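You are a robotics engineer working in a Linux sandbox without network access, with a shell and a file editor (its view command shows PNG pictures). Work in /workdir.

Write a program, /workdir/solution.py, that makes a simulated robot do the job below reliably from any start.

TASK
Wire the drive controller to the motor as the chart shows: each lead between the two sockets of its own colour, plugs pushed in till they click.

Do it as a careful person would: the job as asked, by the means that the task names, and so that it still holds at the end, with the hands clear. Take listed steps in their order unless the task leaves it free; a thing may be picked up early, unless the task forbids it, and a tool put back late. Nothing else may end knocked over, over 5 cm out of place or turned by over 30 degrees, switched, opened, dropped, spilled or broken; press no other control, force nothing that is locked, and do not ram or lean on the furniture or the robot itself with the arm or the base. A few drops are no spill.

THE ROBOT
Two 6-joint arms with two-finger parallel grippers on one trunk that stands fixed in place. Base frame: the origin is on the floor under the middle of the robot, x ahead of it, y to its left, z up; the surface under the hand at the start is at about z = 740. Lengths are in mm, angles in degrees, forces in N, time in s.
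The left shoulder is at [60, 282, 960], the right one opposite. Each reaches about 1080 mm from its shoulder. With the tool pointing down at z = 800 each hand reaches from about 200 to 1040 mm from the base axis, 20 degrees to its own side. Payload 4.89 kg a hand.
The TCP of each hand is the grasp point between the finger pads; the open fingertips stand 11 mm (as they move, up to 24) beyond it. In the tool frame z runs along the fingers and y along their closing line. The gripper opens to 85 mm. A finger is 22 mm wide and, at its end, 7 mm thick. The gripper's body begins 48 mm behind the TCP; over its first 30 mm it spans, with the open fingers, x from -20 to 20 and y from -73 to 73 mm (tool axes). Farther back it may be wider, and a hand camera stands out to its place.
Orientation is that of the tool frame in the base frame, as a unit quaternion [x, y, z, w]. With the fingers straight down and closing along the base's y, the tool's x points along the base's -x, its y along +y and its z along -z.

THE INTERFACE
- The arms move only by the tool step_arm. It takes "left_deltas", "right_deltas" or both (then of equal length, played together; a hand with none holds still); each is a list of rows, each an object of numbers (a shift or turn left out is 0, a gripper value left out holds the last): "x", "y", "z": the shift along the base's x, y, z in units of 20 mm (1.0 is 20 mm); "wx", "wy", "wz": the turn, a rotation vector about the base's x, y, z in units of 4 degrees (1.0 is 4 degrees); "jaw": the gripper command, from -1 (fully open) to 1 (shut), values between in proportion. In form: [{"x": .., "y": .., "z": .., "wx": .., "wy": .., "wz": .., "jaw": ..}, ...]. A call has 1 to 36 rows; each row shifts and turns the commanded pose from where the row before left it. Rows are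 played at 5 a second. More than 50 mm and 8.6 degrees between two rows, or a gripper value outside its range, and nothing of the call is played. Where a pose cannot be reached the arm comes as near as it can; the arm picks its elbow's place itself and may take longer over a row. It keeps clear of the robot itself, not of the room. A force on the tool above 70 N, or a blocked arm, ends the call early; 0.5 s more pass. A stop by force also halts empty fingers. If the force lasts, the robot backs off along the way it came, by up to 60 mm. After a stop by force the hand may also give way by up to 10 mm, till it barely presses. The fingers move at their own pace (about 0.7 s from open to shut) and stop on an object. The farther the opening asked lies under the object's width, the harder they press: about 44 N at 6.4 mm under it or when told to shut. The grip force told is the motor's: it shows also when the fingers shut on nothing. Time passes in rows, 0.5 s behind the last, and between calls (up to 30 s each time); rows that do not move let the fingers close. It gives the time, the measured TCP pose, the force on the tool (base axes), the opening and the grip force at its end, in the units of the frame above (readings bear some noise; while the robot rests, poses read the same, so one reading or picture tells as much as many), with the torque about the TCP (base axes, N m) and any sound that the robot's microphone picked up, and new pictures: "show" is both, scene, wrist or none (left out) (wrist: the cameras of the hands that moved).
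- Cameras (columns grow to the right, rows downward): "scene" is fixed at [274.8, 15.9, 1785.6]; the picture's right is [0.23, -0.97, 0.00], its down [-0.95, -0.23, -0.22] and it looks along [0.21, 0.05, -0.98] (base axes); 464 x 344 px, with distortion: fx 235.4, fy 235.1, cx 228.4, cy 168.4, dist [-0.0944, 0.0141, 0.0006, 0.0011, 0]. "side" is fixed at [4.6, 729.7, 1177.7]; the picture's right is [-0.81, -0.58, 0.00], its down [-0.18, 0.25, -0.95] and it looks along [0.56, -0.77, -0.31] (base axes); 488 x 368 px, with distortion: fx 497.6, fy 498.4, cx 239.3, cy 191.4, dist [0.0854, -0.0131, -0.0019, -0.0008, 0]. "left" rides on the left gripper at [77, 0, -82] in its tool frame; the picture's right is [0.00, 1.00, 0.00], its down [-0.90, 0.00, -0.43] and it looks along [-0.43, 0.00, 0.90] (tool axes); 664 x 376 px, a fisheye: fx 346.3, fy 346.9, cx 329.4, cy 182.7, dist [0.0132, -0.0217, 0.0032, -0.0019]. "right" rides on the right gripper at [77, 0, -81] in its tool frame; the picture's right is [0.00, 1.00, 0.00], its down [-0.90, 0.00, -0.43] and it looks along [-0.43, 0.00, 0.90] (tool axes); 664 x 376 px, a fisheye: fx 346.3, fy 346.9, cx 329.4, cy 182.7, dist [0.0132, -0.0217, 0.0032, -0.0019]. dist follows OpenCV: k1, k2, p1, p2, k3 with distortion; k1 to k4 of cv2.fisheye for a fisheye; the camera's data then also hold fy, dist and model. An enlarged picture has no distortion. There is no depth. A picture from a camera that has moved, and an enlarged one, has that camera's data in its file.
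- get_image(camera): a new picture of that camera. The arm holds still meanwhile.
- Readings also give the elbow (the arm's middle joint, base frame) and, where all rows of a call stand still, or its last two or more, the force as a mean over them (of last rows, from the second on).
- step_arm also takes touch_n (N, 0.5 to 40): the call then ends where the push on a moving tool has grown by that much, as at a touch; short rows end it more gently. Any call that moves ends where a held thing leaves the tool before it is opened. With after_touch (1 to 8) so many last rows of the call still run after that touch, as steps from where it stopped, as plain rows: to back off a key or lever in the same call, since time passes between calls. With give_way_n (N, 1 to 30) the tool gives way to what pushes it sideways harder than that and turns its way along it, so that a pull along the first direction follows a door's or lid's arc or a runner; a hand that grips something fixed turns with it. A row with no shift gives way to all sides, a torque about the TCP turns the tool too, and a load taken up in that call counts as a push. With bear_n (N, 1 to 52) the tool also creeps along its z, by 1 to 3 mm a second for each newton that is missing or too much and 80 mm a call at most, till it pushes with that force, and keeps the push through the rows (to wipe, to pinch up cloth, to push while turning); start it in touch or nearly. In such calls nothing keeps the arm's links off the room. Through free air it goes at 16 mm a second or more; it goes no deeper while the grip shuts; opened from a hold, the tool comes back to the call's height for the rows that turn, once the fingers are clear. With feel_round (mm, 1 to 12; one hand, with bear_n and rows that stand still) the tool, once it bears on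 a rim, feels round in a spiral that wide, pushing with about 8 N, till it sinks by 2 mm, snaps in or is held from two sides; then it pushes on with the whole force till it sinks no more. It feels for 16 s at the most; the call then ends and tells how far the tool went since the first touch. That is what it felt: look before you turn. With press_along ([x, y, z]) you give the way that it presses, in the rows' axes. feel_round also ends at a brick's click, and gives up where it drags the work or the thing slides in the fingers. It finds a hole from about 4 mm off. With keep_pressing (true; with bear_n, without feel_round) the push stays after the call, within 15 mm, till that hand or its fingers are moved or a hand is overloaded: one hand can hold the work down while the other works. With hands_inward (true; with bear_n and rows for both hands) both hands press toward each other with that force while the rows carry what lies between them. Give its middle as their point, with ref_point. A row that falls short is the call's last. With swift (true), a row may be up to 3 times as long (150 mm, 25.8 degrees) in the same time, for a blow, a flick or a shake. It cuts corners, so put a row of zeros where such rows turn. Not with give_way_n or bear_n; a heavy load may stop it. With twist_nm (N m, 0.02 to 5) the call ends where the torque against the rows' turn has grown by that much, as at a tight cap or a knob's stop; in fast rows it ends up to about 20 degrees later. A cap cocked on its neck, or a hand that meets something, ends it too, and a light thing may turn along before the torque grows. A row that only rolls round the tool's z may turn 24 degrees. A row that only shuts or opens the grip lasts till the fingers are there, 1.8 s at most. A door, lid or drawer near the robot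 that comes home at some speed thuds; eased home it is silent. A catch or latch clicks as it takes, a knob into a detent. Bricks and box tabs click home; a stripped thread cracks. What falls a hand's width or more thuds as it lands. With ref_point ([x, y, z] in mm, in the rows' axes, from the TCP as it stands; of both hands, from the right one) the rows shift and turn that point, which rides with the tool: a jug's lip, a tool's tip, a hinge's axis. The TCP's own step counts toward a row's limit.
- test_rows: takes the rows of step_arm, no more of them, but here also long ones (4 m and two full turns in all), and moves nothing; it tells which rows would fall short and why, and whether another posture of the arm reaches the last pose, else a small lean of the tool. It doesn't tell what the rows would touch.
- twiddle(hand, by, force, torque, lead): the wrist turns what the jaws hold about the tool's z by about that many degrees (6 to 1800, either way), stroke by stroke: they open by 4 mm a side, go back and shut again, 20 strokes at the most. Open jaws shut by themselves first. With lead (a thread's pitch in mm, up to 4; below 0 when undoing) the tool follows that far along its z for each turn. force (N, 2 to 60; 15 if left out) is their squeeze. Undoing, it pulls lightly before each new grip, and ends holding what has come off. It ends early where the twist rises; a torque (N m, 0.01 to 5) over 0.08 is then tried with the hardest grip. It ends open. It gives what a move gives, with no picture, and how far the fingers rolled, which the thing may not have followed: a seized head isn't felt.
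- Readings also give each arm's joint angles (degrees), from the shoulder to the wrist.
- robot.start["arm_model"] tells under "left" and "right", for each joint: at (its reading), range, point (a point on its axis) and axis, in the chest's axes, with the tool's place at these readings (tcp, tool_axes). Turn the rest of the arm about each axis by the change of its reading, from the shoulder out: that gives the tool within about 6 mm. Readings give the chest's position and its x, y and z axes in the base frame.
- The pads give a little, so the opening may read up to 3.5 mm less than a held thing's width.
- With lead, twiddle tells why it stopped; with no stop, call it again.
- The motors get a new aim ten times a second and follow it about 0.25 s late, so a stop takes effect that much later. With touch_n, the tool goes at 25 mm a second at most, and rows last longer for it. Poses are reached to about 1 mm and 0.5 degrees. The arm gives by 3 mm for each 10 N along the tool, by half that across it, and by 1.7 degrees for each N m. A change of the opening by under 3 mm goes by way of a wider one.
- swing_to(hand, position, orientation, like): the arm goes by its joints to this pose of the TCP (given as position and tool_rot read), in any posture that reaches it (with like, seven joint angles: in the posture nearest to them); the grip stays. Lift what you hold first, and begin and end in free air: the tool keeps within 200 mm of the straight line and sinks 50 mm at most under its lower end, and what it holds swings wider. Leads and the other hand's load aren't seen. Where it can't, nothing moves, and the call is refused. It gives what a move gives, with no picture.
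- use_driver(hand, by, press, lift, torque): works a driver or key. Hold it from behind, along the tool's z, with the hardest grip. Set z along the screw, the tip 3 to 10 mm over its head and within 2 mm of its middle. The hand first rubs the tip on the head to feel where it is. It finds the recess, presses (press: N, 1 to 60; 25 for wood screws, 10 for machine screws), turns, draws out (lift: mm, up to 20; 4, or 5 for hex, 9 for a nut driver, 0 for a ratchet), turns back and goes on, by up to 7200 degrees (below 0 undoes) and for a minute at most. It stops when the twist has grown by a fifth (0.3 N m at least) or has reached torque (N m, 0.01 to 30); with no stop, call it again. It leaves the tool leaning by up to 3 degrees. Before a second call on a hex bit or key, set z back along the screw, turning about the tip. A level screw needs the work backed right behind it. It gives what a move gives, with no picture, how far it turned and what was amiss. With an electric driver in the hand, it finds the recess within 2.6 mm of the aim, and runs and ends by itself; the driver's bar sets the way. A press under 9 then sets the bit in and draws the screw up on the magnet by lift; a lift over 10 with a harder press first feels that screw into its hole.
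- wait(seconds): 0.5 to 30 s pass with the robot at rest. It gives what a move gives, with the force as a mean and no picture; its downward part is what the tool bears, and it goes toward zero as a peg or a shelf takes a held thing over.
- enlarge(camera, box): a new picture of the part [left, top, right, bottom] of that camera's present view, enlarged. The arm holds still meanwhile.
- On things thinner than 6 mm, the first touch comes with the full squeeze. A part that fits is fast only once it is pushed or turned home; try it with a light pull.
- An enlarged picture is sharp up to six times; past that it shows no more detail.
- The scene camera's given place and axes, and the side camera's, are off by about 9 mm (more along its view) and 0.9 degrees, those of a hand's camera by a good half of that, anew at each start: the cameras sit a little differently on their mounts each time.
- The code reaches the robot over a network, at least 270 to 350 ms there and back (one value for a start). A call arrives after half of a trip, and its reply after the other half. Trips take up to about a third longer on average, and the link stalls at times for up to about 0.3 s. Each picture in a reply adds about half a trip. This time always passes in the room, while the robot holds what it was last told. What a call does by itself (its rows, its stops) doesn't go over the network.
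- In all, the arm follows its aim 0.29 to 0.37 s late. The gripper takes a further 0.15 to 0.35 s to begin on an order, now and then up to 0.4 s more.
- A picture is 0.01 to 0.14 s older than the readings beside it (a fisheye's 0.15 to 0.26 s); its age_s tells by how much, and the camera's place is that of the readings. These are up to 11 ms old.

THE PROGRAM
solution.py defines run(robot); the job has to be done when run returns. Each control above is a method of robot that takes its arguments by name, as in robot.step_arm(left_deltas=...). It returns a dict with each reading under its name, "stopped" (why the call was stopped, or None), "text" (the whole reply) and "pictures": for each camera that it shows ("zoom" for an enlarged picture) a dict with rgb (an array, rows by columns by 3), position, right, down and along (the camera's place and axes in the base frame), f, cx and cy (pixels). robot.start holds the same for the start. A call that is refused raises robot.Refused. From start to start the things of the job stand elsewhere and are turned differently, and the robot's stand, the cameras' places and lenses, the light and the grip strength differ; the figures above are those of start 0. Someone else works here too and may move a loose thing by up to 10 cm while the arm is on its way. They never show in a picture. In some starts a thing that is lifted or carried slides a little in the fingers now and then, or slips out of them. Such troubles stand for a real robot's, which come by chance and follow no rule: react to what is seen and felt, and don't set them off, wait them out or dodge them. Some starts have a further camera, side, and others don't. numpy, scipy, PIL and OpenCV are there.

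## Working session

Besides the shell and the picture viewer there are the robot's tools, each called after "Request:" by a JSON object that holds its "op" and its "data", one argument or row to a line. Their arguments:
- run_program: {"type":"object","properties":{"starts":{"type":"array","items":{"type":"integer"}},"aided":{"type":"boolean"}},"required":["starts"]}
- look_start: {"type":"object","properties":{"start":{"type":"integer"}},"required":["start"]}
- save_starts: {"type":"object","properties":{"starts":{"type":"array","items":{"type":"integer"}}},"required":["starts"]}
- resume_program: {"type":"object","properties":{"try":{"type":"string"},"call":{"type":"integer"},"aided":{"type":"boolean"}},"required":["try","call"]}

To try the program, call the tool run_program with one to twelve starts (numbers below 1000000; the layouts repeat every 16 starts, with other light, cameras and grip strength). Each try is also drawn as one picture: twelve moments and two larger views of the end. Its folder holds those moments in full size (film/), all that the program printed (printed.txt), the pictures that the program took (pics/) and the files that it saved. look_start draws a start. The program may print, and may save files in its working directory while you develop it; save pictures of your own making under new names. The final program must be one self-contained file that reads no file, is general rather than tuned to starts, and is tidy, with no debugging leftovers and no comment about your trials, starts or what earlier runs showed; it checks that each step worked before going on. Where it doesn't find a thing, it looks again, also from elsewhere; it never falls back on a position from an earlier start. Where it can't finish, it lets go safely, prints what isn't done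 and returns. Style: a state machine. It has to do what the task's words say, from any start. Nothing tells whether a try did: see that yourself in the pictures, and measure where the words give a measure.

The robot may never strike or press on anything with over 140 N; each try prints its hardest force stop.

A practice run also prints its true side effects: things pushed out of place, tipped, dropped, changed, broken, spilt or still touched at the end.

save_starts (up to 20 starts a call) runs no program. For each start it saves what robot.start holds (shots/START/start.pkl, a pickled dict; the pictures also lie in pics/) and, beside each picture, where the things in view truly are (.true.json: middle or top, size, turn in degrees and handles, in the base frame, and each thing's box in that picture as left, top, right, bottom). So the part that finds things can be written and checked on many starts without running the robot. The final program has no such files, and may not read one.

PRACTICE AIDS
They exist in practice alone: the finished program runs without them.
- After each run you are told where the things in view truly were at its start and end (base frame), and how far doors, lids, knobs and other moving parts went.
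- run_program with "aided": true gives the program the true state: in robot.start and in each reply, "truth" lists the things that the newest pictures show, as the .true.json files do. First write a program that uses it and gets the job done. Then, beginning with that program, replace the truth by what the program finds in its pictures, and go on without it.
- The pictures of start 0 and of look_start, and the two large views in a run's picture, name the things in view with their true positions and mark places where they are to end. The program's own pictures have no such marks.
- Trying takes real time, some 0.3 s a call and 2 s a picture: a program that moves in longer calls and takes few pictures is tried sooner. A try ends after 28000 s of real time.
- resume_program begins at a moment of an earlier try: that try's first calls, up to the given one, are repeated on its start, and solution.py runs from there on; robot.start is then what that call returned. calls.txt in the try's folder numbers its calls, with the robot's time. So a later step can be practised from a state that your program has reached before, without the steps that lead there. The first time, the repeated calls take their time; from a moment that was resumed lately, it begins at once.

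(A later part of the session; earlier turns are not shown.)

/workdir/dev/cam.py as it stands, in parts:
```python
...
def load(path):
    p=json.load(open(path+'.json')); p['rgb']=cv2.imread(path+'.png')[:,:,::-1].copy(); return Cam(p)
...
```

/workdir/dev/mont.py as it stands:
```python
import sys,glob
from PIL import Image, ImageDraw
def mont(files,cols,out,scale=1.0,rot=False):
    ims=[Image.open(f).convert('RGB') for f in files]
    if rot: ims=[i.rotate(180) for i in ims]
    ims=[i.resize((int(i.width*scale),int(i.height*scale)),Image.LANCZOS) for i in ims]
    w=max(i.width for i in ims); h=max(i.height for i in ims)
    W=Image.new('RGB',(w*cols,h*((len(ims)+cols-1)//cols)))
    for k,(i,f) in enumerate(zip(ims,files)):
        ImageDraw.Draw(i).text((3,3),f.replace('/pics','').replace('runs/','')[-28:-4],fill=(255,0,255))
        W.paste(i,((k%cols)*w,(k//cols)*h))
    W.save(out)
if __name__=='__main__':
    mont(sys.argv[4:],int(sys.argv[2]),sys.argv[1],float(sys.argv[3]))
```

```bash
cd /workdir; cat dev/part3.py
```

```text
# ---------------------------------------------------------------- the robot

class Arms:
    """The robot's calls, in terms of poses; keeps the last readings and what was heard."""

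    def __init__(self, robot):
        self.robot = robot
        self.reading = robot.start
        self.mounts = {hand: Frame() for hand in HANDS}
        self.heard = ""

    def tool(self, hand):
        return Frame(self.reading[f"{hand}_position"], Rotation.from_quat(self.reading[f"{hand}_tool_rot"]).as_matrix())

    def force(self, hand):
        return np.array(self.reading.get(f"{hand}_mean force") or self.reading[f"{hand}_ft_force"], float)

    def opening(self, hand):
        return self.reading[f"{hand}_gripper_width"]

    def view(self, hand):
        """The picture that came with the last move."""
        return View(self.reading["pictures"][hand], self.mounts[hand])

    def look(self, hand):
        return View(self.robot.get_image(camera=hand)["pictures"][hand], self.mounts[hand])

    def zoom(self, hand, wide, point, span):
        """An enlarged picture, span mm wide at the point; `wide` is a plain view from the same pose."""
        size = np.array(wide.rgb.shape[1::-1])
        half = int(np.clip(0.5 * span * wide.focal[0] / np.linalg.norm(point - wide.frame.pos), 56, size[1] // 2))
        u, v = np.clip(np.round(wide.project(point)), half, size - half).astype(int).tolist()
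        reply = self.robot.enlarge(camera=hand, box=[u - half, v - half, u + half, v + half])
        return View(reply["pictures"]["zoom"], self.mounts[hand])

    def play(self, rows, show=False, **options):
        """Play rows for one hand or both; returns why the robot stopped early, if it did."""
        count = len(next(iter(rows.values())))
        for first in range(0, count, 36):
            part = {f"{hand}_deltas": hand_rows[first:first + 36] for hand, hand_rows in rows.items()}
            if show and first + 36 >= count:
                part["show"] = "wrist"
            self.reading = self.robot.step_arm(**part, **options)
            self.heard += str(self.reading.get("heard") or "")
            if self.reading["stopped"]:
                break
        return self.reading["stopped"]

    def move(self, paths, speed=160.0, opening=None, settle=2, **options):
        """Move hands along lists of poses, all with the same number of legs."""
        rows = {hand: [] for hand in paths}
        poses = {hand: [self.tool(hand), *path] for hand, path in paths.items()}
        for leg in range(len(next(iter(paths.values())))):
            steps = {hand: Frame(p[leg + 1].pos - p[leg].pos, p[leg + 1].rot @ p[leg].rot.T).six()
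                     for hand, p in poses.items()}
            count = int(max(max(np.linalg.norm(s[:3]) / (speed / 5), np.linalg.norm(s[3:]) / 7.0)
                            for s in steps.values())) + 1
            for hand, step in steps.items():
                rows[hand] += [self._row(step / count)] * count
        for hand in rows:
            rows[hand] += [self._row(np.zeros(6))] * settle
            if opening and hand in opening:
                rows[hand] = [dict(row, jaw=self._jaw(opening[hand])) for row in rows[hand]]
        return self.play(rows, **options)

    def nudge(self, hand, shift, speed=12.0, settle=2, **options):
        """Shift the commanded pose, so that a push that is on stays on."""
        count = int(np.linalg.norm(shift) / (speed / 5)) + 1
        rows = [self._row(np.r_[shift / count, 0, 0, 0])] * count + [self._row(np.zeros(6))] * settle
        return self.play({hand: rows}, **options)

    def grip(self, hand, opening):
        self.play({hand: [{"jaw": self._jaw(opening)}]})

    @staticmethod
    def _row(step):
        return dict(zip(("x", "y", "z", "wx", "wy", "wz"), (step / [20, 20, 20, 4, 4, 4]).tolist()))

    @staticmethod
    def _jaw(opening):
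        return float(np.clip(1.0 - 2.0 * opening / FULL_OPENING, -1.0, 1.0))


def looking_at(point, distance, rot):
    """The tool pose of this orientation whose camera has the point in the middle of its picture."""
    return Frame(point - rot @ (distance * CAMERA_AIM + CAMERA_IN_TOOL), rot)


# ---------------------------------------------------------------- the job

LOOKOUTS = [(420, 170, 1010, 15), (330, 200, 1010, 25), (520, 220, 1020, 20), (400, 330, 1050, 20)]
CALIBRATION_VIEWS = [(0, 22, 0, 280), (0, 18, 20, 220), (28, 30, 0, 200), (0, 36, 0, 200),
                     (-28, 30, 0, 200), (0, 18, -20, 220), (0, 2, 0, 215)]
GRIP_BACK = 4.0
HOVER_HEIGHT = 88.0
CARRY_HEIGHT = 60.0
STAND_OFF = 42.0
LAST_GAP = 5.0
MOST_TRIES = 8


@dataclass
class Job:
    """One plug on its way into one socket."""
    hand: str
    colour: str
    plug: Frame
    grasp: Frame = None
    opening: float = 0.0
    held: Frame = None
    pushes: int = 0


class Wiring:
    """The state machine. Each state is a method that returns the next one."""

    def __init__(self, robot):
        self.arms = Arms(robot)
        self.panels = {}
        self.bench_z = NOMINAL_BENCH_Z
        self.map = None
        self.job = None
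        self.done = set()
        self.tries = dict.fromkeys(itertools.product(HANDS, COLOURS), 0)

    def run(self):
        state = self.find_sockets
        while state is not None:
            trace("==", state.__name__, self.arms.reading["time"])
            state = state()

    def find_sockets(self):
        """Look ahead with both hands till the sockets of two units are seen."""
        found = []
        for x, y, z, tilt in LOOKOUTS:
            self.arms.move({h: [Frame([x, SIDE[h] * y * 1.3 - 50, z], hand_down(tilt=tilt))] for h in HANDS},
                           opening=dict.fromkeys(HANDS, FULL_OPENING), show=True)
            for hand in HANDS:
                found += [(hand, panel) for panel in find_panels(self.arms.view(hand))]
            ys = [panel.frame.pos[1] for _, panel in found]
            if found and np.ptp(ys) > 4 * SOCKET_PITCH:
                for hand in HANDS:
                    own = [(seer != hand, k) for k, (seer, _) in enumerate(found)
                           if SIDE[hand] * (ys[k] - (min(ys) + max(ys)) / 2) > 0]
                    self.panels[hand] = found[min(own)[1]][1]
                return self.calibrate
        print("The sockets of the two units were not found.")
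        return self.finish

    def calibrate(self):
        """View each unit from several sides, for its sockets' places and the camera's true mount."""
        pictures = {hand: [] for hand in HANDS}
        for further in (0.0, 40.0):
            for yaw, tilt, roll, distance in CALIBRATION_VIEWS:
                self.arms.move({h: [looking_at(p.frame.pos, distance + further, p.frame.rot @ hand_down(yaw, tilt, roll))]
                                for h, p in self.panels.items()}, settle=3, show=True)
                for hand in HANDS:
                    pictures[hand].append(self.arms.reading["pictures"][hand])
            fits = {hand: calibrate(pictures[hand], self.panels[hand]) for hand in HANDS}
            trace([(m.six(), p.frame.six(), e, [round(c[2], 1) for c in p.centres.values()]) for m, p, e in fits.values()])
            if all(misfit < 0.5 for _, _, misfit in fits.values()):
                for hand, (mount, panel, _) in fits.items():
                    self.arms.mounts[hand], self.panels[hand] = mount, panel
                self.bench_z = np.mean([p.frame.pos[2] for p in self.panels.values()]) - SOCKET_HEIGHT
                return self.survey
        print("The sockets could not be measured.")
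        return self.finish

    def survey(self):
        """Map the bench from above, and choose the plug to take next."""
        self.job = None
        if len(self.done) == len(self.tries):
            return self.finish
        self.map_bench()
        jobs = self.possible_jobs()
        if not jobs:
            return self.finish
        self.job = min(jobs, key=lambda job: self.job_cost(job, jobs))
        self.tries[self.job.hand, self.job.colour] += 1
        trace("JOB", self.job.hand, self.job.colour, [(j.hand[0] + j.colour[0], round(self.job_cost(j, jobs), 1)) for j in jobs])
        return self.aim

    def aim(self):
        """Hover over the plug, measure it closely and plan the grasp."""
        arms, job = self.arms, self.job
        hover = Frame(job.plug([-GRIP_BACK, 0, 0]), hand_down(job.plug.yaw))
        hover.pos[2] = self.bench_z + HOVER_HEIGHT
        other = HANDS[1 - HANDS.index(job.hand)]
        arms.move({job.hand: [hover], other: [self.parking(other)]}, opening={job.hand: 40.0})
        wide = arms.look(job.hand)
        near = BenchMap(job.plug.pos[:2] - 130, job.plug.pos[:2] + 130, self.bench_z + BODY_HEIGHT / 2, 1.0)
        near.add(wide, finger_boxes(arms.tool(job.hand), arms.opening(job.hand)))
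        plugs = near.find_plugs(job.colour)
        if not plugs:
            return self.survey
        rough = min(plugs, key=lambda p: np.linalg.norm(p.pose.pos - job.plug.pos)).pose
        close = arms.zoom(job.hand, wide, rough.pos, 80.0)
        job.plug, share = fit_plug([close], job.colour, rough, rough, (6, 6, 0.5, 1, 1, 10), (5, 3, 2, 1.2, 0.8, 0.5))
        trace("aim", job.plug.six(), share, truth(arms.reading, job))
        if share < 0.4:
            return self.survey
        job.opening = BODY_WIDTH[job.colour] + 9.0
        job.grasp = Frame(job.plug([-GRIP_BACK, 0, 0]), hand_down(job.plug.yaw))
        job.grasp.pos[2] = self.bench_z + FINGER_REACH + 2.0
        return self.grasp

    def grasp(self):
        """Go down around the plug and close on it."""
        arms, job = self.arms, self.job
        arms.move({job.hand: [job.grasp.shifted(45 * UP)]}, speed=60, opening={job.hand: job.opening}, settle=1)
        stopped = arms.move({job.hand: [job.grasp]}, speed=25, settle=1, touch_n=6)
        trace("down", arms.tool(job.hand).pos - job.grasp.pos, stopped, arms.force(job.hand))
        if arms.tool(job.hand).pos[2] > job.grasp.pos[2] + 6:
            return self.let_go
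        arms.grip(job.hand, 0.0)
        trace("grip", arms.opening(job.hand), arms.reading[job.hand + "_grip_force"], arms.force(job.hand))
        if abs(arms.opening(job.hand) - BODY_WIDTH[job.colour]) > 1.5:
            return self.let_go
        x, _, z = arms.tool(job.hand).local(job.plug.pos)
        job.held = Frame([x, 0, z], hand_down().T)
        return self.carry

    def carry(self):
        """Lift the plug over the other leads and bring it before its socket."""
        arms, job = self.arms, self.job
        tool, goal = arms.tool(job.hand), self.tool_before_socket(STAND_OFF)
        height = self.bench_z + CARRY_HEIGHT + job.held.pos[2]
        path = [pose.shifted((height - pose.pos[2]) * UP) for pose in (tool, goal)] + [goal]
        stopped = arms.move({job.hand: path}, speed=25, touch_n=12)
        trace("carry", stopped, arms.force(job.hand), arms.opening(job.hand), truth(arms.reading, job))
        if stopped or not self.holds_plug():
            return self.set_down
        return self.align

    def align(self):
        """Measure the plug in the fingers and set its tip just before the hole."""
        arms, job = self.arms, self.job
        wide = arms.look(job.hand)
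        tool = arms.tool(job.hand)
        close = arms.zoom(job.hand, wide, (tool @ job.held).pos, 56.0)
        plug, share = self.measure_held(close, tool)
        trace("held", job.held.pos, ((tool @ job.held).inverse() @ plug).six(), share, plug.six(), truth(arms.reading, job))
        plug = tool @ job.held
        in_camera = close.frame.inverse() @ plug
        arms.move({job.hand: [self.tool_before_socket(LAST_GAP)]}, speed=40, show=True)
        goal = self.plug_before_socket(LAST_GAP)
        error = goal.pos - (arms.view(job.hand).frame @ in_camera).pos
        trace("error", error)
        arms.nudge(job.hand, error)
        return self.insert

    def insert(self):
        """Push the plug home, in steps, till it clicks."""
        arms, job = self.arms, self.job
        socket = self.panels[job.hand].socket(job.colour)
        ahead, pin = socket.rot[:, 0], PIN_LENGTH[job.colour]
        job.pushes += 1
        arms.heard = ""
        step = LAST_GAP + 4.0
        for _ in range(8):
            arms.nudge(job.hand, step * ahead)
            force = arms.force(job.hand) @ socket.rot
            depth = socket.local((arms.tool(job.hand) @ job.held)([BODY_LENGTH / 2 + pin, 0, 0]))[0]
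            trace("push", round(step, 1), "depth", round(depth, 1), force, arms.heard, truth(arms.reading, job))
            if arms.heard:
                return self.test
            if depth < 2.0 and -force[0] > 9.0 or -force[0] > 24.0:
                break
            step = max(pin - depth, 0.0) + 1.5
        arms.nudge(job.hand, -(max(depth, 0) + 20) * ahead)
        return self.set_down

    def test(self):
        """Pull lightly; a plug that has clicked stays in."""
        arms, job = self.arms, self.job
        rot = self.panels[job.hand].frame.rot
        for _ in range(2):
            arms.nudge(job.hand, rot[:, 0] * ((arms.force(job.hand) @ rot)[0] - 5.0) / STIFFNESS)
            trace("pull", arms.force(job.hand), arms.tool(job.hand).pos, arms.heard, truth(arms.reading, job))
        self.done.add((job.hand, job.colour))
        return self.let_go

    def set_down(self):
        """Lay what the fingers hold on the bench."""
        arms, job = self.arms, self.job
        tool = arms.tool(job.hand)
        arms.move({job.hand: [tool.shifted((self.bench_z + FINGER_REACH + 2.5 - tool.pos[2]) * UP)]}, speed=25, touch_n=6)
        return self.let_go

    def let_go(self):
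        """Open the fingers a little and rise clear."""
        arms, job = self.arms, self.job
        arms.grip(job.hand, max(BODY_WIDTH[job.colour], arms.opening(job.hand)) + 9.0)
        tool = arms.tool(job.hand)
        arms.move({job.hand: [tool.shifted((self.bench_z + 110 - tool.pos[2]) * UP)]}, speed=70, settle=0)
        return self.survey

    def finish(self):
        """Take the hands away and report."""
        self.arms.move({hand: [self.parking(hand)] for hand in self.panels})
        for hand, colour in sorted(self.tries.keys() - self.done):
            print(f"Not done: the {colour} plug of the {hand} unit.")

    # -- what the states share

    def parking(self, hand):
        panel = self.panels[hand].frame.pos
        return Frame([panel[0] - 150, SIDE[hand] * max(380, SIDE[hand] * panel[1] + 110), self.bench_z + 300], hand_down())

    def plug_before_socket(self, gap):
        job = self.job
        return self.panels[job.hand].seat(job.colour) @ Frame([-gap - PIN_LENGTH[job.colour], 0, 0])

    def tool_before_socket(self, gap):
        return self.plug_before_socket(gap) @ self.job.held.inverse()

    def holds_plug(self):
        return abs(self.arms.opening(self.job.hand) - BODY_WIDTH[self.job.colour]) < 1.5

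    def measure_held(self, view, tool):
        """The held plug's pose, from those parts of its outline that the pads neither hide nor shade."""
        job = self.job
        expected = tool @ job.held

        def clear_of_pads(_, points):
            return np.abs(tool.local(points)[:, 1]) < BODY_WIDTH[job.colour] / 2 - 1.2

        return fit_plug([view], job.colour, expected, expected, (5, 1, 5, 0.5, 8, 1), usable=clear_of_pads)

    def map_bench(self):
        arms = self.arms
        rot = hand_down(tilt=-12)
        arms.move({h: [Frame(p.frame([-170, 0, 330]) - rot @ CAMERA_IN_TOOL, rot)] for h, p in self.panels.items()},
                  speed=200, opening=dict.fromkeys(HANDS, FULL_OPENING), show=True)
        left, right = (self.panels[hand].frame.pos for hand in HANDS)
        self.map = BenchMap([min(left[0], right[0]) - 380, right[1] - 330], [max(left[0], right[0]) - 4, left[1] + 330],
                            self.bench_z + BODY_HEIGHT / 2, 1.0)
        seated = [self.panels[h].seat(c)(box_corners((-19, 19), (-12, 12), (-10, 10))) for h, c in self.done]
        for hand in HANDS:
            self.map.add(arms.view(hand), [*finger_boxes(arms.tool(hand), arms.opening(hand)), *seated])
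        trace_map(self.map)

    def possible_jobs(self):
        """The loose plugs on the map, each with the socket that it belongs in."""
        jobs = []
        for colour in COLOURS:
            hands = [hand for hand in HANDS if (hand, colour) not in self.done]
            plugs = self.map.find_plugs(colour)[:len(hands)] if hands else []
            trace(colour, [(p.pose.pos[:2].round().tolist(), round(p.pose.yaw), round(p.score, 2)) for p in plugs])
            if len(plugs) == len(hands):
                plugs.sort(key=lambda p: -p.pose.pos[1])
                jobs += [Job(hand, colour, plug.pose) for hand, plug in zip(hands, plugs)]
        return [job for job in jobs if self.tries[job.hand, job.colour] < MOST_TRIES]

    def job_cost(self, job, jobs):
        """Low for a plug that lies free and whose cable will not come to lie on other loose plugs."""

        def covers(first, second):
            start = self.panels[first.hand].seat(first.colour)([-30, 0, 0])
            line = np.linspace(start, first.plug([-120, 0, 0]), 40)
            return max(0.0, 1.0 - np.linalg.norm((line - second.plug.pos)[:, :2], axis=1).min() / 35.0)

        around = self.map.patch(job.plug, (-GRIP_BACK - 13, -GRIP_BACK + 13), (-21, 21))
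        crowding = np.sum((around < BenchMap.BARE) & (around != COLOURS.index(job.colour))) / 40.0
        order = sum(covers(job, other) - covers(other, job) for other in jobs if other is not job)
        return crowding + order + 2.0 * self.tries[job.hand, job.colour]


def run(robot):
    Wiring(robot).run()
```

```bash
cd /workdir; cat runs/009_start1/trace.txt | cut -c1-230; ls runs/009_start1 runs/009_start1/film
```

```text
== find_sockets 0.0 @0
== calibrate 2.3 @1
[(array([-3.24,  1.37, -1.53, -0.27, -0.21,  0.21]), array([664.69,  80.56, 779.78,   0.  ,   0.  ,  -0.09]), np.float64(0.13679634550347686), [np.float64(779.5), np.float64(779.7), np.float64(779.9), np.float64(780.0)]), (array([
== survey 22.6 @8
yellow [([580.0, -175.0], 18, np.float64(1.0)), ([527.0, 9.0], 18, np.float64(0.99))]
green [([546.0, 46.0], 0, np.float64(0.99)), ([561.0, -227.0], 12, np.float64(0.99))]
blue [([580.0, -279.0], 0, np.float64(1.0)), ([561.0, 116.0], 0, np.float64(0.99))]
white [([566.0, -327.0], -6, np.float64(1.0)), ([596.0, 166.0], 0, np.float64(1.0))]
JOB right green [('ly', np.float64(0.0)), ('ry', np.float64(0.7)), ('lg', np.float64(0.0)), ('rg', np.float64(1.3)), ('lb', np.float64(0.0)), ('rb', np.float64(0.1)), ('lw', np.float64(0.0)), ('rw', np.float64(-0.1))]
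== aim 32.4 @9
aim [ 563.1  -226.81  747.47   -0.03    0.      8.31] 0.99 TRUE [563.0, -226.0, 748.0] 8.0 90
== grasp 38.7 @12
down [-1.04 -0.21 -0.57] None [ 0.1 -0.5 -0.2]
grip 15.9 20.6 [ 0.22 -0.04 -0.11]
== carry 46.0 @15
carry None [-0.19 -0.12 -0.29] 15.9 TRUE [597.0, -186.0, 779.0] 0.0 90
== align 52.7 @16
held [-4.96  0.   17.73] [-0.45 -0.34  0.92  0.    0.85  0.1 ] 0.93 [ 597.11 -186.43  779.79    0.12    0.85   -0.12] TRUE [597.0, -186.0, 779.0] 0.0 90
error [-0.38 -0.43  0.73]
== insert 57.7 @20
push 9.0 depth 2.2 [-2.33  1.16 -0.44]  TRUE [641.0, -185.0, 780.0] 0.0 90
   call 22 step_arm snap 
push 9.3 depth 9.7 [-9.07  0.17 -0.41] snap TRUE [648.0, -185.0, 780.0] 0.0 90
== test 62.0 @22
pull [ 3.58  2.59 -3.79] [ 643.8 -184.9  797.3] snap TRUE [648.0, -185.0, 780.0] 0.0 90
pull [ 4.36  4.89 -4.23] [ 643.8 -185.   797.4] snap TRUE [648.0, -185.0, 780.0] 0.0 90
== let_go 65.2 @24
== survey 69.0 @26
yellow [([527.0, 9.0], 18, np.float64(0.98)), ([582.0, -176.0], 12, np.float64(0.9))]
green [([542.0, 46.0], 0, np.float64(1.0))]
blue [([562.0, 114.0], -6, np.float64(1.0)), ([581.0, -279.0], 0, np.float64(1.0))]
white [([568.0, -327.0], -6, np.float64(1.0)), ([594.0, 165.0], 0, np.float64(1.0))]
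JOB right white [('ly', np.float64(0.0)), ('ry', np.float64(4.2)), ('lg', np.float64(0.0)), ('lb', np.float64(0.0)), ('rb', np.float64(0.1)), ('lw', np.float64(0.0)), ('rw', np.float64(1.9))]
== aim 72.0 @27
aim [ 570.06 -326.52  747.7     0.02    0.05   -3.03] 0.88 TRUE [571.0, -326.0, 748.0] -3.0 90
== grasp 77.6 @30
down [-1.47  0.31 -0.47] None [-0.6  0.   0.3]
grip 18.1 21.1 [ 0.25 -0.04  0.19]
== carry 85.0 @33
carry None [ 0.14 -0.07 -0.52] 18.1 TRUE [596.0, -286.0, 780.0] 0.0 90
== align 91.6 @34
held [-5.37  0.   17.5 ] [-0.43 -0.74  0.86  0.01  3.26 -0.15] 0.93 [ 594.21 -286.49  780.24    0.47    3.37   -0.03] TRUE [596.0, -286.0, 780.0] 0.0 90
error [-0.13  0.43 -0.12]
== insert 96.6 @38
push 9.0 depth 3.3 [-3.39  1.62  0.22]  TRUE [641.0, -285.0, 780.0] 0.0 91
   call 40 step_arm snap 
push 11.2 depth 11.8 [-8.71  0.71  2.01] snap TRUE [649.0, -285.0, 780.0] 0.0 91
== test 101.1 @40
pull [ 2.38  2.61 -1.04] [ 642.6 -285.1  796.7] snap TRUE [649.0, -285.0, 780.0] 0.0 91
pull [ 5.51  2.44 -1.5 ] [ 642.5 -285.1  796.7] snap TRUE [649.0, -285.0, 780.0] 0.0 91
== let_go 104.4 @42
== survey 108.1 @44
yellow [([527.0, 9.0], 18, np.float64(0.98)), ([581.0, -176.0], 12, np.float64(0.92))]
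green [([546.0, 46.0], 0, np.float64(0.99))]
blue [([561.0, 114.0], 0, np.float64(1.0)), ([581.0, -279.0], 0, np.float64(0.91))]
white [([596.0, 166.0], 0, np.float64(1.0))]
JOB left yellow [('ly', np.float64(2.0)), ('ry', np.float64(4.2)), ('lg', np.float64(0.0)), ('lb', np.float64(0.0)), ('rb', np.float64(3.5)), ('lw', np.float64(0.0))]
== aim 111.0 @45
aim [525.49   8.19 748.12   0.15  -0.32  16.93] 1.0 TRUE [525.0, 7.0, 748.0] 17.0 90
== grasp 115.7 @48
down [0.94 0.37 0.23] None [-0.2  0.  -0.4]
grip 15.9 21.2 [0.   0.   0.16]
== carry 123.2 @51
carry None [ 0.04  0.28 -0.5 ] 15.9 TRUE [595.0, 5.0, 780.0] 0.0 91
== align 130.8 @52
held [-3.04  0.   17.86] [-1.09  0.96  0.64 -0.02 -0.31 -0.17] 0.99 [594.75   6.43 780.99  -0.13  -0.65  -0.17] TRUE [595.0, 5.0, 780.0] 0.0 91
error [-0.55 -0.97  0.12]
== insert 135.7 @56
push 9.0 depth 2.9 [-3.45  1.74  0.3 ]  TRUE [641.0, 5.0, 779.0] 0.0 92
   call 58 step_arm snap 
push 8.6 depth 8.9 [-8.93  3.27  1.81] snap TRUE [647.0, 5.0, 779.0] 0.0 91
== test 140.0 @58
pull [1.4  2.05 1.17] [644.6   4.8 797.4] snap TRUE [647.0, 5.0, 779.0] 0.0 92
pull [4.76 1.54 0.68] [644.5   4.9 797.4] snap TRUE [647.0, 5.0, 779.0] 0.0 92
== let_go 143.3 @60
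== survey 147.1 @62
yellow [([584.0, -173.0], 6, np.float64(0.88))]
green [([546.0, 46.0], 0, np.float64(0.99))]
blue [([565.0, 116.0], 0, np.float64(0.99)), ([581.0, -279.0], 0, np.float64(0.93))]
white [([596.0, 166.0], 0, np.float64(1.0))]
JOB left green [('ry', np.float64(4.4)), ('lg', np.float64(2.0)), ('lb', np.float64(0.0)), ('rb', np.float64(3.4)), ('lw', np.float64(0.0))]
== aim 149.7 @63
aim [543.78  46.23 747.79   0.05  -0.26   1.19] 1.0 TRUE [544.0, 45.0, 748.0] 1.0 90
== grasp 154.3 @66
down [-0.08 -0.84  0.43] None [ 0.8 -0.1 -0.3]
grip 15.8 21.2 [-0.11 -0.16  0.09]
== carry 161.8 @69
carry None [ 0.   -0.01 -0.34] 15.8 TRUE [596.0, 56.0, 780.0] 0.0 90
== align 168.3 @70
held [-4.03  0.   18.4 ] [-0.64  0.54  0.99  0.01  0.17 -0.13] 0.95 [595.8   56.08 780.8   -0.22  -0.18  -0.01] TRUE [596.0, 56.0, 780.0] 0.0 90
error [-0.08 -1.35  0.66]
== insert 173.2 @74
push 9.0 depth 2.7 [-3.98  1.99  1.2 ]  TRUE [642.0, 55.0, 780.0] 0.0 90
   call 76 step_arm snap 
push 8.8 depth 8.9 [-9.03  1.26  4.68] snap TRUE [648.0, 55.0, 780.0] 0.0 90
== test 177.5 @76
pull [-0.44  2.84  0.98] [643.7  54.9 798.5] snap TRUE [648.0, 55.0, 780.0] 0.0 90
pull [ 5.35  1.3  -0.61] [643.6  55.  798.4] snap TRUE [648.0, 55.0, 780.0] 0.0 90
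== let_go 180.8 @78
== survey 184.5 @80
yellow [([585.0, -171.0], 6, np.float64(0.87))]
green []
blue [([566.0, 117.0], -6, np.float64(0.99)), ([585.0, -279.0], 0, np.float64(0.94))]
white [([596.0, 166.0], 0, np.float64(1.0))]
JOB left blue [('ry', np.float64(4.7)), ('lb', np.float64(2.0)), ('rb', np.float64(3.9)), ('lw', np.float64(0.0))]
== aim 186.8 @81
aim [564.1  116.29 747.89   0.04  -0.34  -6.27] 1.0 TRUE [564.0, 115.0, 748.0] -6.0 90
== grasp 191.1 @84
down [-1.03 -0.13  0.33] None [ 0.1 -0.5  0.7]
grip 16.1 21.4 [-0.11  0.02  0.04]
== carry 198.6 @87
carry None [ 0.12 -0.01 -0.02] 16.1 TRUE [597.0, 105.0, 780.0] 0.0 90
== align 204.4 @88
held [-4.85  0.   18.13] [-0.29  0.94  1.34 -0.01  0.64 -0.13] 0.98 [596.77 105.91 781.01  -0.13   0.64  -0.13] TRUE [597.0, 105.0, 780.0] 0.0 90
error [ 0.63 -0.01 -0.87]
== insert 209.4 @92
push 9.0 depth 3.0 [-5.   -0.91  3.2 ]  TRUE [642.0, 105.0, 780.0] 0.0 90
   call 94 step_arm snap 
push 8.5 depth 9.7 [-9.92 -1.23  3.15] snap TRUE [649.0, 105.0, 780.0] 0.0 89
== test 213.7 @94
pull [ 4.91 -3.59 -0.16] [643.6 105.5 797.7] snap TRUE [649.0, 105.0, 780.0] 0.0 90
pull [ 5.1  -3.72 -0.28] [643.6 105.5 797.7] snap TRUE [649.0, 105.0, 780.0] 0.0 90
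== let_go 217.0 @96
== survey 220.7 @98
yellow [([586.0, -173.0], 6, np.float64(0.86))]
green []
blue [([581.0, -279.0], 0, np.float64(0.93))]
white [([595.0, 166.0], 0, np.float64(1.0))]
JOB left white [('ry', np.float64(4.6)), ('rb', np.float64(3.8)), ('lw', np.float64(2.0))]
== aim 223.0 @99
aim [596.34 164.58 748.04   0.14  -0.1   -3.22] 0.89 TRUE [598.0, 163.0, 748.0] -3.0 90
== grasp 227.2 @102
down [ 0.96 -0.4  -0.87] None [0.6 0.1 0.2]
grip 17.8 21.3 [-0.3   0.11  0.  ]
== carry 235.0 @105
carry None [-0.06 -0.27 -0.19] 17.8 TRUE [595.0, 156.0, 780.0] 0.0 90
== align 239.7 @106
held [-3.03  0.   16.84] [-0.91  0.93  1.48  0.01  3.24  0.32] 0.93 [592.01 156.63 781.75   0.01   2.9    0.32] TRUE [595.0, 156.0, 780.0] 0.0 90
error [-0.1   1.1   0.58]
== insert 244.7 @110
push 9.0 depth 0.0 [-10.64  -0.29   0.87]  TRUE [638.0, 158.0, 780.0] 0.0 90
== set_down 250.0 @112
== let_go 252.7 @113
== survey 256.4 @115
yellow [([583.0, -173.0], 0, np.float64(0.87))]
green []
blue [([581.0, -279.0], 0, np.float64(0.93))]
white [([618.0, 158.0], 0, np.float64(1.0))]
JOB left white [('ry', np.float64(4.8)), ('rb', np.float64(3.5)), ('lw', np.float64(4.0))]
== aim 258.8 @116
aim [620.38 158.46 747.96   0.13  -0.11  -1.08] 0.88 TRUE [622.0, 157.0, 748.0] -1.0 90
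== grasp 263.2 @119
down [ 1.42  0.26 -1.37] None [-0.2 -0.6  0.6]
grip 18.2 20.8 [0.06 0.21 0.2 ]
== carry 271.1 @122
carry None [ 0.    0.09 -0.33] 18.2 TRUE [595.0, 155.0, 780.0] 0.0 91
== align 276.6 @123
held [-2.58  0.   16.43] [-0.98  0.66  1.63 -0.03  2.93 -0.12] 0.93 [592.38 156.13 781.42   0.19   2.59   0.23] TRUE [595.0, 155.0, 780.0] 0.0 91
error [-0.35 -0.74  0.46]
== insert 281.6 @127
push 9.0 depth 2.8 [-3.   -1.91 -0.32]  TRUE [640.0, 156.0, 780.0] 0.0 90
   call 129 step_arm snap 
push 11.7 depth 12.4 [-8.78 -0.1  -0.59] snap TRUE [650.0, 155.0, 780.0] 0.0 90
== test 286.1 @129
pull [ 3.22 -1.39 -3.63] [645.8 155.2 796.1] snap TRUE [650.0, 155.0, 780.0] 0.0 90
pull [ 5.34 -1.52 -3.55] [645.7 155.3 796. ] snap TRUE [650.0, 155.0, 780.0] 0.0 91
== let_go 289.4 @131
== survey 293.3 @133
yellow [([585.0, -173.0], 6, np.float64(0.86))]
green []
blue [([581.0, -279.0], 0, np.float64(0.92))]
white []
JOB right blue [('ry', np.float64(4.8)), ('rb', np.float64(5.6))]
== aim 295.8 @134
aim [ 583.31 -276.95  747.6    -0.08   -0.11    2.59] 1.0 TRUE [583.0, -277.0, 748.0] 2.0 90
== grasp 300.6 @137
down [ 0.09  0.23 -1.07] None [-0.1  0.2  0. ]
grip 15.6 20.9 [ 0.04  0.1  -0.07]
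== carry 308.8 @140
carry None [-0.46  1.04  0.32] 15.6 TRUE [596.0, -336.0, 780.0] 1.0 90
== align 315.9 @141
held [-3.77  0.   17.01] [-0.11 -0.52  0.74  0.01  0.5   0.31] 0.73 [ 597.1  -336.26  779.72   -0.22    0.73    0.66] TRUE [596.0, -336.0, 780.0] 1.0 90
error [-0.33 -0.27  0.52]
== insert 321.0 @145
push 9.0 depth 2.9 [-5.07  2.94 -0.24]  TRUE [641.0, -335.0, 780.0] 0.0 90
push 8.6 depth 6.8 [-16.31   2.39   1.26]  TRUE [645.0, -335.0, 780.0] 0.0 89
push 4.7 depth 10.0 [-21.89   2.85  -0.56]  TRUE [646.0, -335.0, 780.0] 0.0 91
push 1.5 depth 11.2 [-22.76   2.86  -0.26]  TRUE [646.0, -335.0, 779.0] 0.0 92
push 1.5 depth 11.9 [-23.39   2.86   0.04]  TRUE [646.0, -335.0, 779.0] 0.0 92
push 1.5 depth 13.0 [-24.64   3.04  -0.72]  TRUE [646.0, -335.0, 779.0] 0.0 92
== set_down 335.9 @152
== let_go 338.6 @153
== survey 342.5 @155
yellow [([581.0, -173.0], 0, np.float64(0.89))]
green []
blue [([623.0, -338.0], -6, np.float64(0.98))]
white []
JOB right yellow [('ry', np.float64(6.6)), ('rb', np.float64(5.6))]
== aim 345.5 @156
aim [ 583.89 -173.74  747.61    0.01   -0.04    0.96] 1.0 TRUE [583.0, -173.0, 748.0] 1.0 90
== grasp 350.2 @159
   call 161 step_arm  stopped in row 11 (right hand): the force on the tool changed by as much as was asked; the
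down [1.1  0.01 4.33] stopped in row 11 (right hand): the force on the tool changed by as much as was asked; the commanded pose now lies on the row's line, as far along as the tool got [-0.4  0.   2.9]
grip 16.2 21.1 [ 0.15 -0.25  2.88]
== carry 357.9 @162
carry None [-0.02  0.6  -0.11] 16.2 TRUE [595.0, -235.0, 779.0] 0.0 89
== align 365.1 @163
held [-2.42  0.   22.51] [ 0.31 -0.56 -0.08  0.01 -0.13  0.  ] 1.0 [ 596.09 -235.07  778.71    0.24   -0.01    0.12] TRUE [595.0, -235.0, 779.0] 0.0 89
error [0.6  0.25 0.13]
== insert 370.1 @167
push 9.0 depth 3.1 [-5.09  1.97  1.06]  TRUE [642.0, -235.0, 780.0] 0.0 90
   call 169 step_arm snap 
push 8.4 depth 9.9 [-10.06   2.53   3.32] snap TRUE [649.0, -235.0, 780.0] 0.0 90
== test 374.3 @169
pull [ 0.21  3.43 -1.02] [ 646.7 -235.   802.2] snap TRUE [649.0, -235.0, 780.0] 0.0 90
pull [ 7.12  5.35 -2.46] [ 646.5 -235.1  802. ] snap TRUE [649.0, -235.0, 780.0] 0.0 91
== let_go 377.7 @171
== survey 381.4 @173
yellow []
green []
blue [([625.0, -338.0], -6, np.float64(0.98))]
white []
JOB right blue [('rb', np.float64(7.4))]
== aim 384.3 @174
aim [ 622.38 -338.28  747.67    0.01   -0.08   -8.46] 0.64 TRUE [622.0, -337.0, 748.0] -8.0 90
== grasp 388.8 @177
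down [ 0.08 -0.41 -0.47] None [-1.1  0.9  0.3]
grip 15.9 21.1 [-0.08  0.04 -0.22]
== carry 396.9 @180
carry None [ 0.16  0.09 -0.4 ] 15.9 TRUE [597.0, -337.0, 780.0] 0.0 90
== align 402.7 @181
held [-3.9   0.   17.52] [-0.06 -0.66  0.16  0.    0.41  0.03] 0.72 [ 597.34 -337.12  780.04    0.12    0.41    0.15] TRUE [597.0, -337.0, 780.0] 0.0 90
error [ 0.16 -0.34 -0.12]
== insert 407.6 @185
push 9.0 depth 2.8 [-4.02  2.66  0.74]  TRUE [642.0, -335.0, 780.0] 0.0 90
   call 187 step_arm snap 
push 8.7 depth 10.1 [-11.22   2.36   2.52] snap TRUE [649.0, -335.0, 780.0] 0.0 90
== test 412.0 @187
pull [1.71 2.62 0.5 ] [ 645.4 -335.1  796.8] snap TRUE [649.0, -335.0, 780.0] 0.0 90
pull [ 5.77  2.25 -2.44] [ 645.3 -335.1  796.8] snap TRUE [649.0, -335.0, 780.0] 0.0 91
== let_go 415.3 @189
== survey 419.2 @191
== finish 419.2 @191
runs/009_start1:
calls.txt
film
film.png
log.pkl
map01.png
map02.png
map03.png
map04.png
map05.png
map06.png
map07.png
map08.png
map09.png
map10.png
pics
printed.txt
solution.py
trace.txt

runs/009_start1/film:
00_0s.png
01_33s.png
02_53s.png
03_78s.png
04_99s.png
05_131s.png
06_154s.png
07_205s.png
08_240s.png
09_301s.png
10_356s.png
11_422s.png
```

View /workdir/runs/009_start1/film.png

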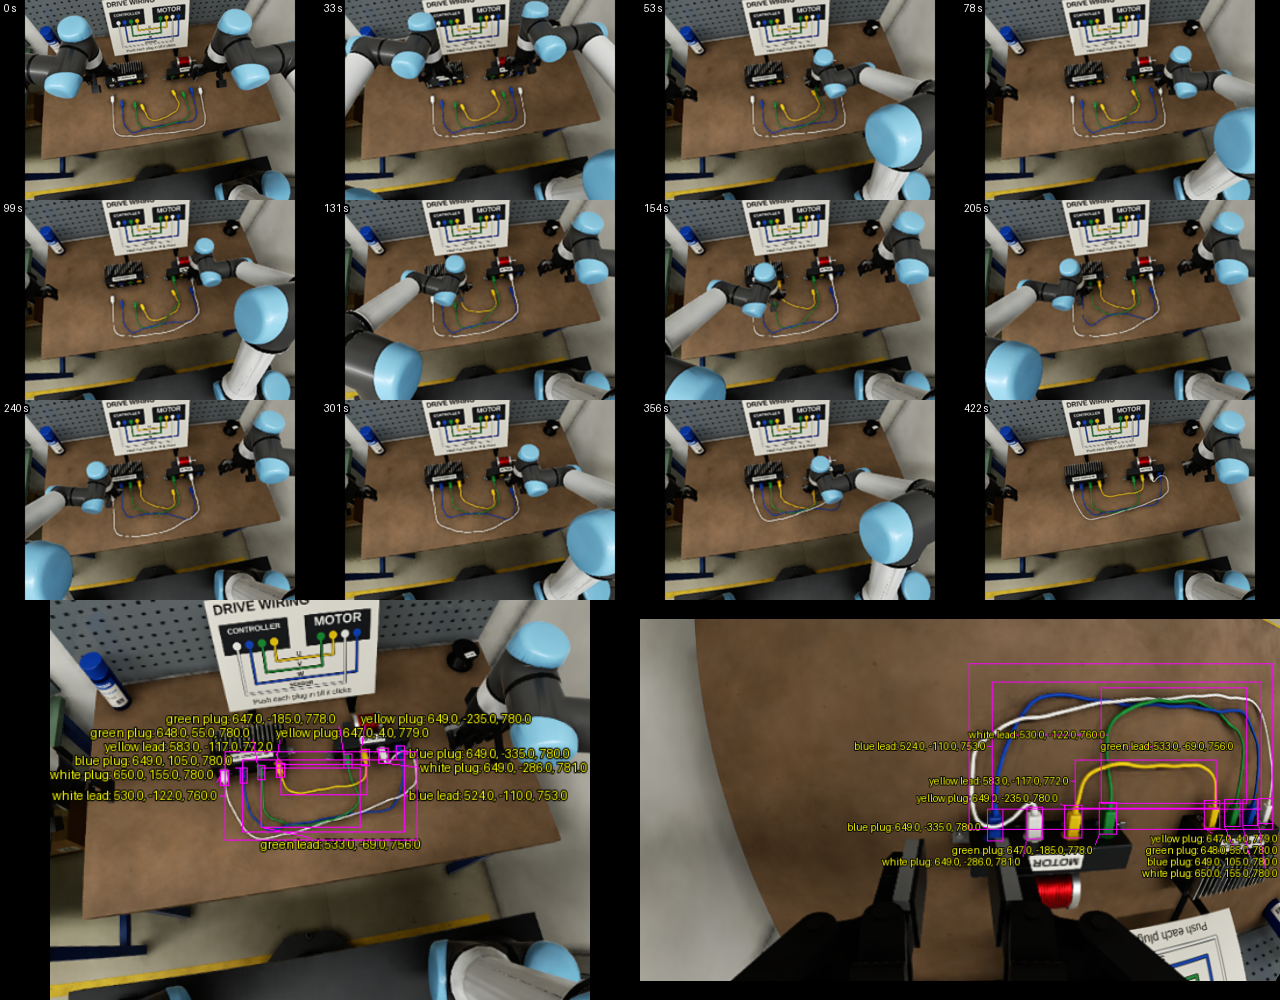

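```bash
cd /workdir; ls runs/009_start1/pics | grep png | tr '\n' ' '; cat runs/009_start1/printed.txt; sed -n 135,156p runs/009_start1/calls.txt | cut -c1-200
```

```text
000_left.png 000_right.png 000_scene.png 000_side.png 001_left.png 001_right.png 002_left.png 002_right.png 004_left.png 004_right.png 005_left.png 005_right.png 006_left.png 006_right.png 008_left.png 008_right.png 009_left.png 009_right.png 011_left.png 011_right.png 012_left.png 012_right.png 016_right.png 017_zoom.png 024_right.png 025_zoom.png 026_right.png 036_left.png 036_right.png 040_right.png 041_zoom.png 048_right.png 049_zoom.png 050_right.png 060_left.png 060_right.png 063_left.png 064_zoom.png 071_left.png 072_zoom.png 073_left.png 083_left.png 083_right.png 086_left.png 087_zoom.png 093_left.png 094_zoom.png 095_left.png 104_left.png 104_right.png 107_left.png 108_zoom.png 114_left.png 115_zoom.png 116_left.png 125_left.png 125_right.png 128_left.png 129_zoom.png 135_left.png 136_zoom.png 137_left.png 145_left.png 145_right.png 147_left.png 148_zoom.png 154_left.png 155_zoom.png 156_left.png 165_left.png 165_right.png 168_right.png 169_zoom.png 174_right.png 175_zoom.png 177_right.png 190_left.png 190_right.png 192_right.png 193_zoom.png 199_right.png 200_zoom.png 201_right.png 210_left.png 210_right.png 212_right.png 213_zoom.png 219_right.png 220_zoom.png 221_right.png 135 300.6 s step_arm
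136 300.9 s get_image
137 301.6 s enlarge
138 304.1 s step_arm
139 307.0 s step_arm
140 308.8 s step_arm
141 315.9 s step_arm
142 316.2 s get_image
143 316.7 s enlarge
144 319.3 s step_arm
145 321.0 s step_arm
146 323.1 s step_arm
147 325.3 s step_arm
148 327.0 s step_arm
149 328.6 s step_arm
150 330.2 s step_arm
151 331.7 s step_arm
152 335.9 s step_arm
153 338.6 s step_arm
154 340.4 s step_arm
155 342.5 s step_arm
156 345.5 s step_arm
```

```bash
cd /workdir; python3 dev/mont.py /tmp/m.png 2 1.0 runs/009_start1/pics/175_zoom.png runs/009_start1/pics/220_zoom.png runs/009_start1/pics/177_right.png runs/009_start1/pics/221_right.png
```

```text
(no output)
```

View /tmp/m.png

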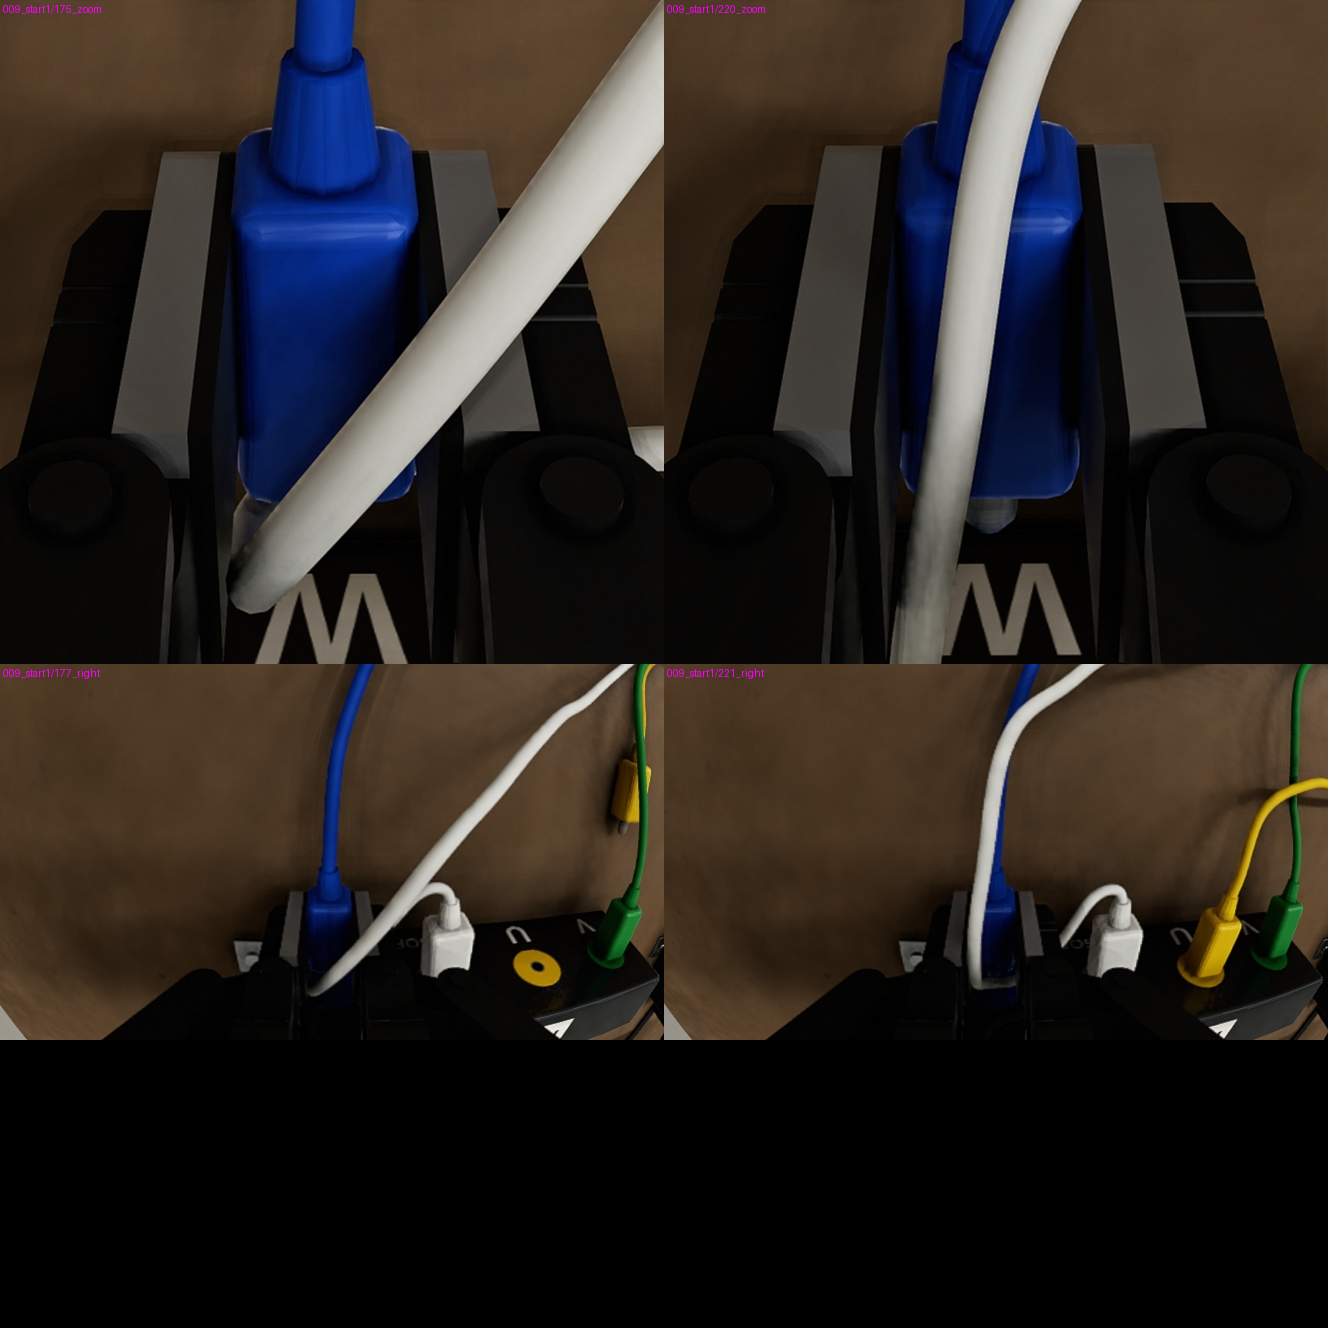

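```bash
cd /workdir; cat > /tmp/a.py <<'E'
import pickle,numpy as np
L=pickle.load(open('runs/009_start1/log.pkl','rb'))['log']
last={}
for i,(n,kw,o) in enumerate(L):
    for t in o.get('truth') or []:
        if 'plug' in t['name'] and t['centre'][0]>640:
            k=(t['name'],t['centre'][1]>-80)
            v=(t['centre'],t['yaw'],t['tilt'])
            if last.get(k)!=v and k[0] in('green plug','yellow plug'): print(i+1,k,v)
            last[k]=v
print(L[-1][2].get('truth')[0])
print(L[21][2]['text'])
E
python3 /tmp/a.py
```

```text
21 ('green plug', False) ([641.0, -185.0, 780.0], -90.0, 90)
22 ('green plug', False) ([648.0, -185.0, 780.0], -90.0, 90)
57 ('yellow plug', True) ([641.0, 5.0, 779.0], -90.0, 92)
58 ('yellow plug', True) ([647.0, 5.0, 779.0], -90.0, 91)
59 ('yellow plug', True) ([647.0, 5.0, 779.0], -90.0, 92)
75 ('green plug', True) ([642.0, 55.0, 780.0], -90.0, 90)
76 ('green plug', True) ([648.0, 55.0, 780.0], -90.0, 90)
144 ('green plug', False) ([648.0, -185.0, 780.0], -89.0, 90)
148 ('green plug', True) ([648.0, 55.0, 780.0], -90.0, 91)
161 ('green plug', False) ([648.0, -185.0, 776.0], -90.0, 101)
163 ('yellow plug', True) ([647.0, 4.0, 779.0], -87.0, 92)
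163 ('green plug', False) ([647.0, -185.0, 778.0], -90.0, 96)
168 ('yellow plug', False) ([642.0, -235.0, 780.0], -90.0, 90)
169 ('yellow plug', False) ([649.0, -235.0, 780.0], -90.0, 90)
171 ('yellow plug', False) ([649.0, -235.0, 780.0], -90.0, 91)
172 ('yellow plug', False) ([649.0, -235.0, 780.0], -91.0, 90)
{'name': 'yellow lead', 'centre': [583.0, -117.0, 772.0], 'corners': [[586.0, -10.0, 771.0], [587.0, -223.0, 773.0], [625.0, -234.0, 780.0], [624.0, 2.0, 779.0]], 'top_z': 780.0}
time: 62.0
left_position: [512.5, 381.4, 1038.8]
left_tool_rot: [0.001, 1.0, -0.001, 0.0]
left_ft_force: [0.6, -0.5, -0.3]
left_mean force: [-0.13, 0.05, 0.0]
left_torque: [0.02, 0.0, -0.02]
left_gripper_width: 85.2
left_grip_force: 0.1
left_joint angles: [-12.4, -6.0, 0.0, 111.1, 105.0, 89.9, -12.4]
left_elbow: [17.3, 403.0, 1382.9]
right_position: [644.0, -184.8, 797.6]
right_tool_rot: [0.002, 1.0, 0.001, -0.002]
right_ft_force: [-9.1, -0.5, -1.8]
right_mean force: [-9.07, 0.17, -0.41]
right_torque: [0.01, 0.14, 0.0]
right_gripper_width: 15.9
right_grip_force: 21.1
right_joint angles: [9.6, 33.7, 0.0, 100.6, 133.9, 89.8, 9.7]
right_elbow: [290.1, -373.7, 1313.4]
right joints allow a turn about the tool's z of: [160.0, -180.0]
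chest position: [-0.2, -0.1, 959.9]
chest axes: [[1.0, 0.0, 0.0002], [0.0, 1.0, 0.0], [-0.0002, 0.0, 1.0]]
heard: snap
```

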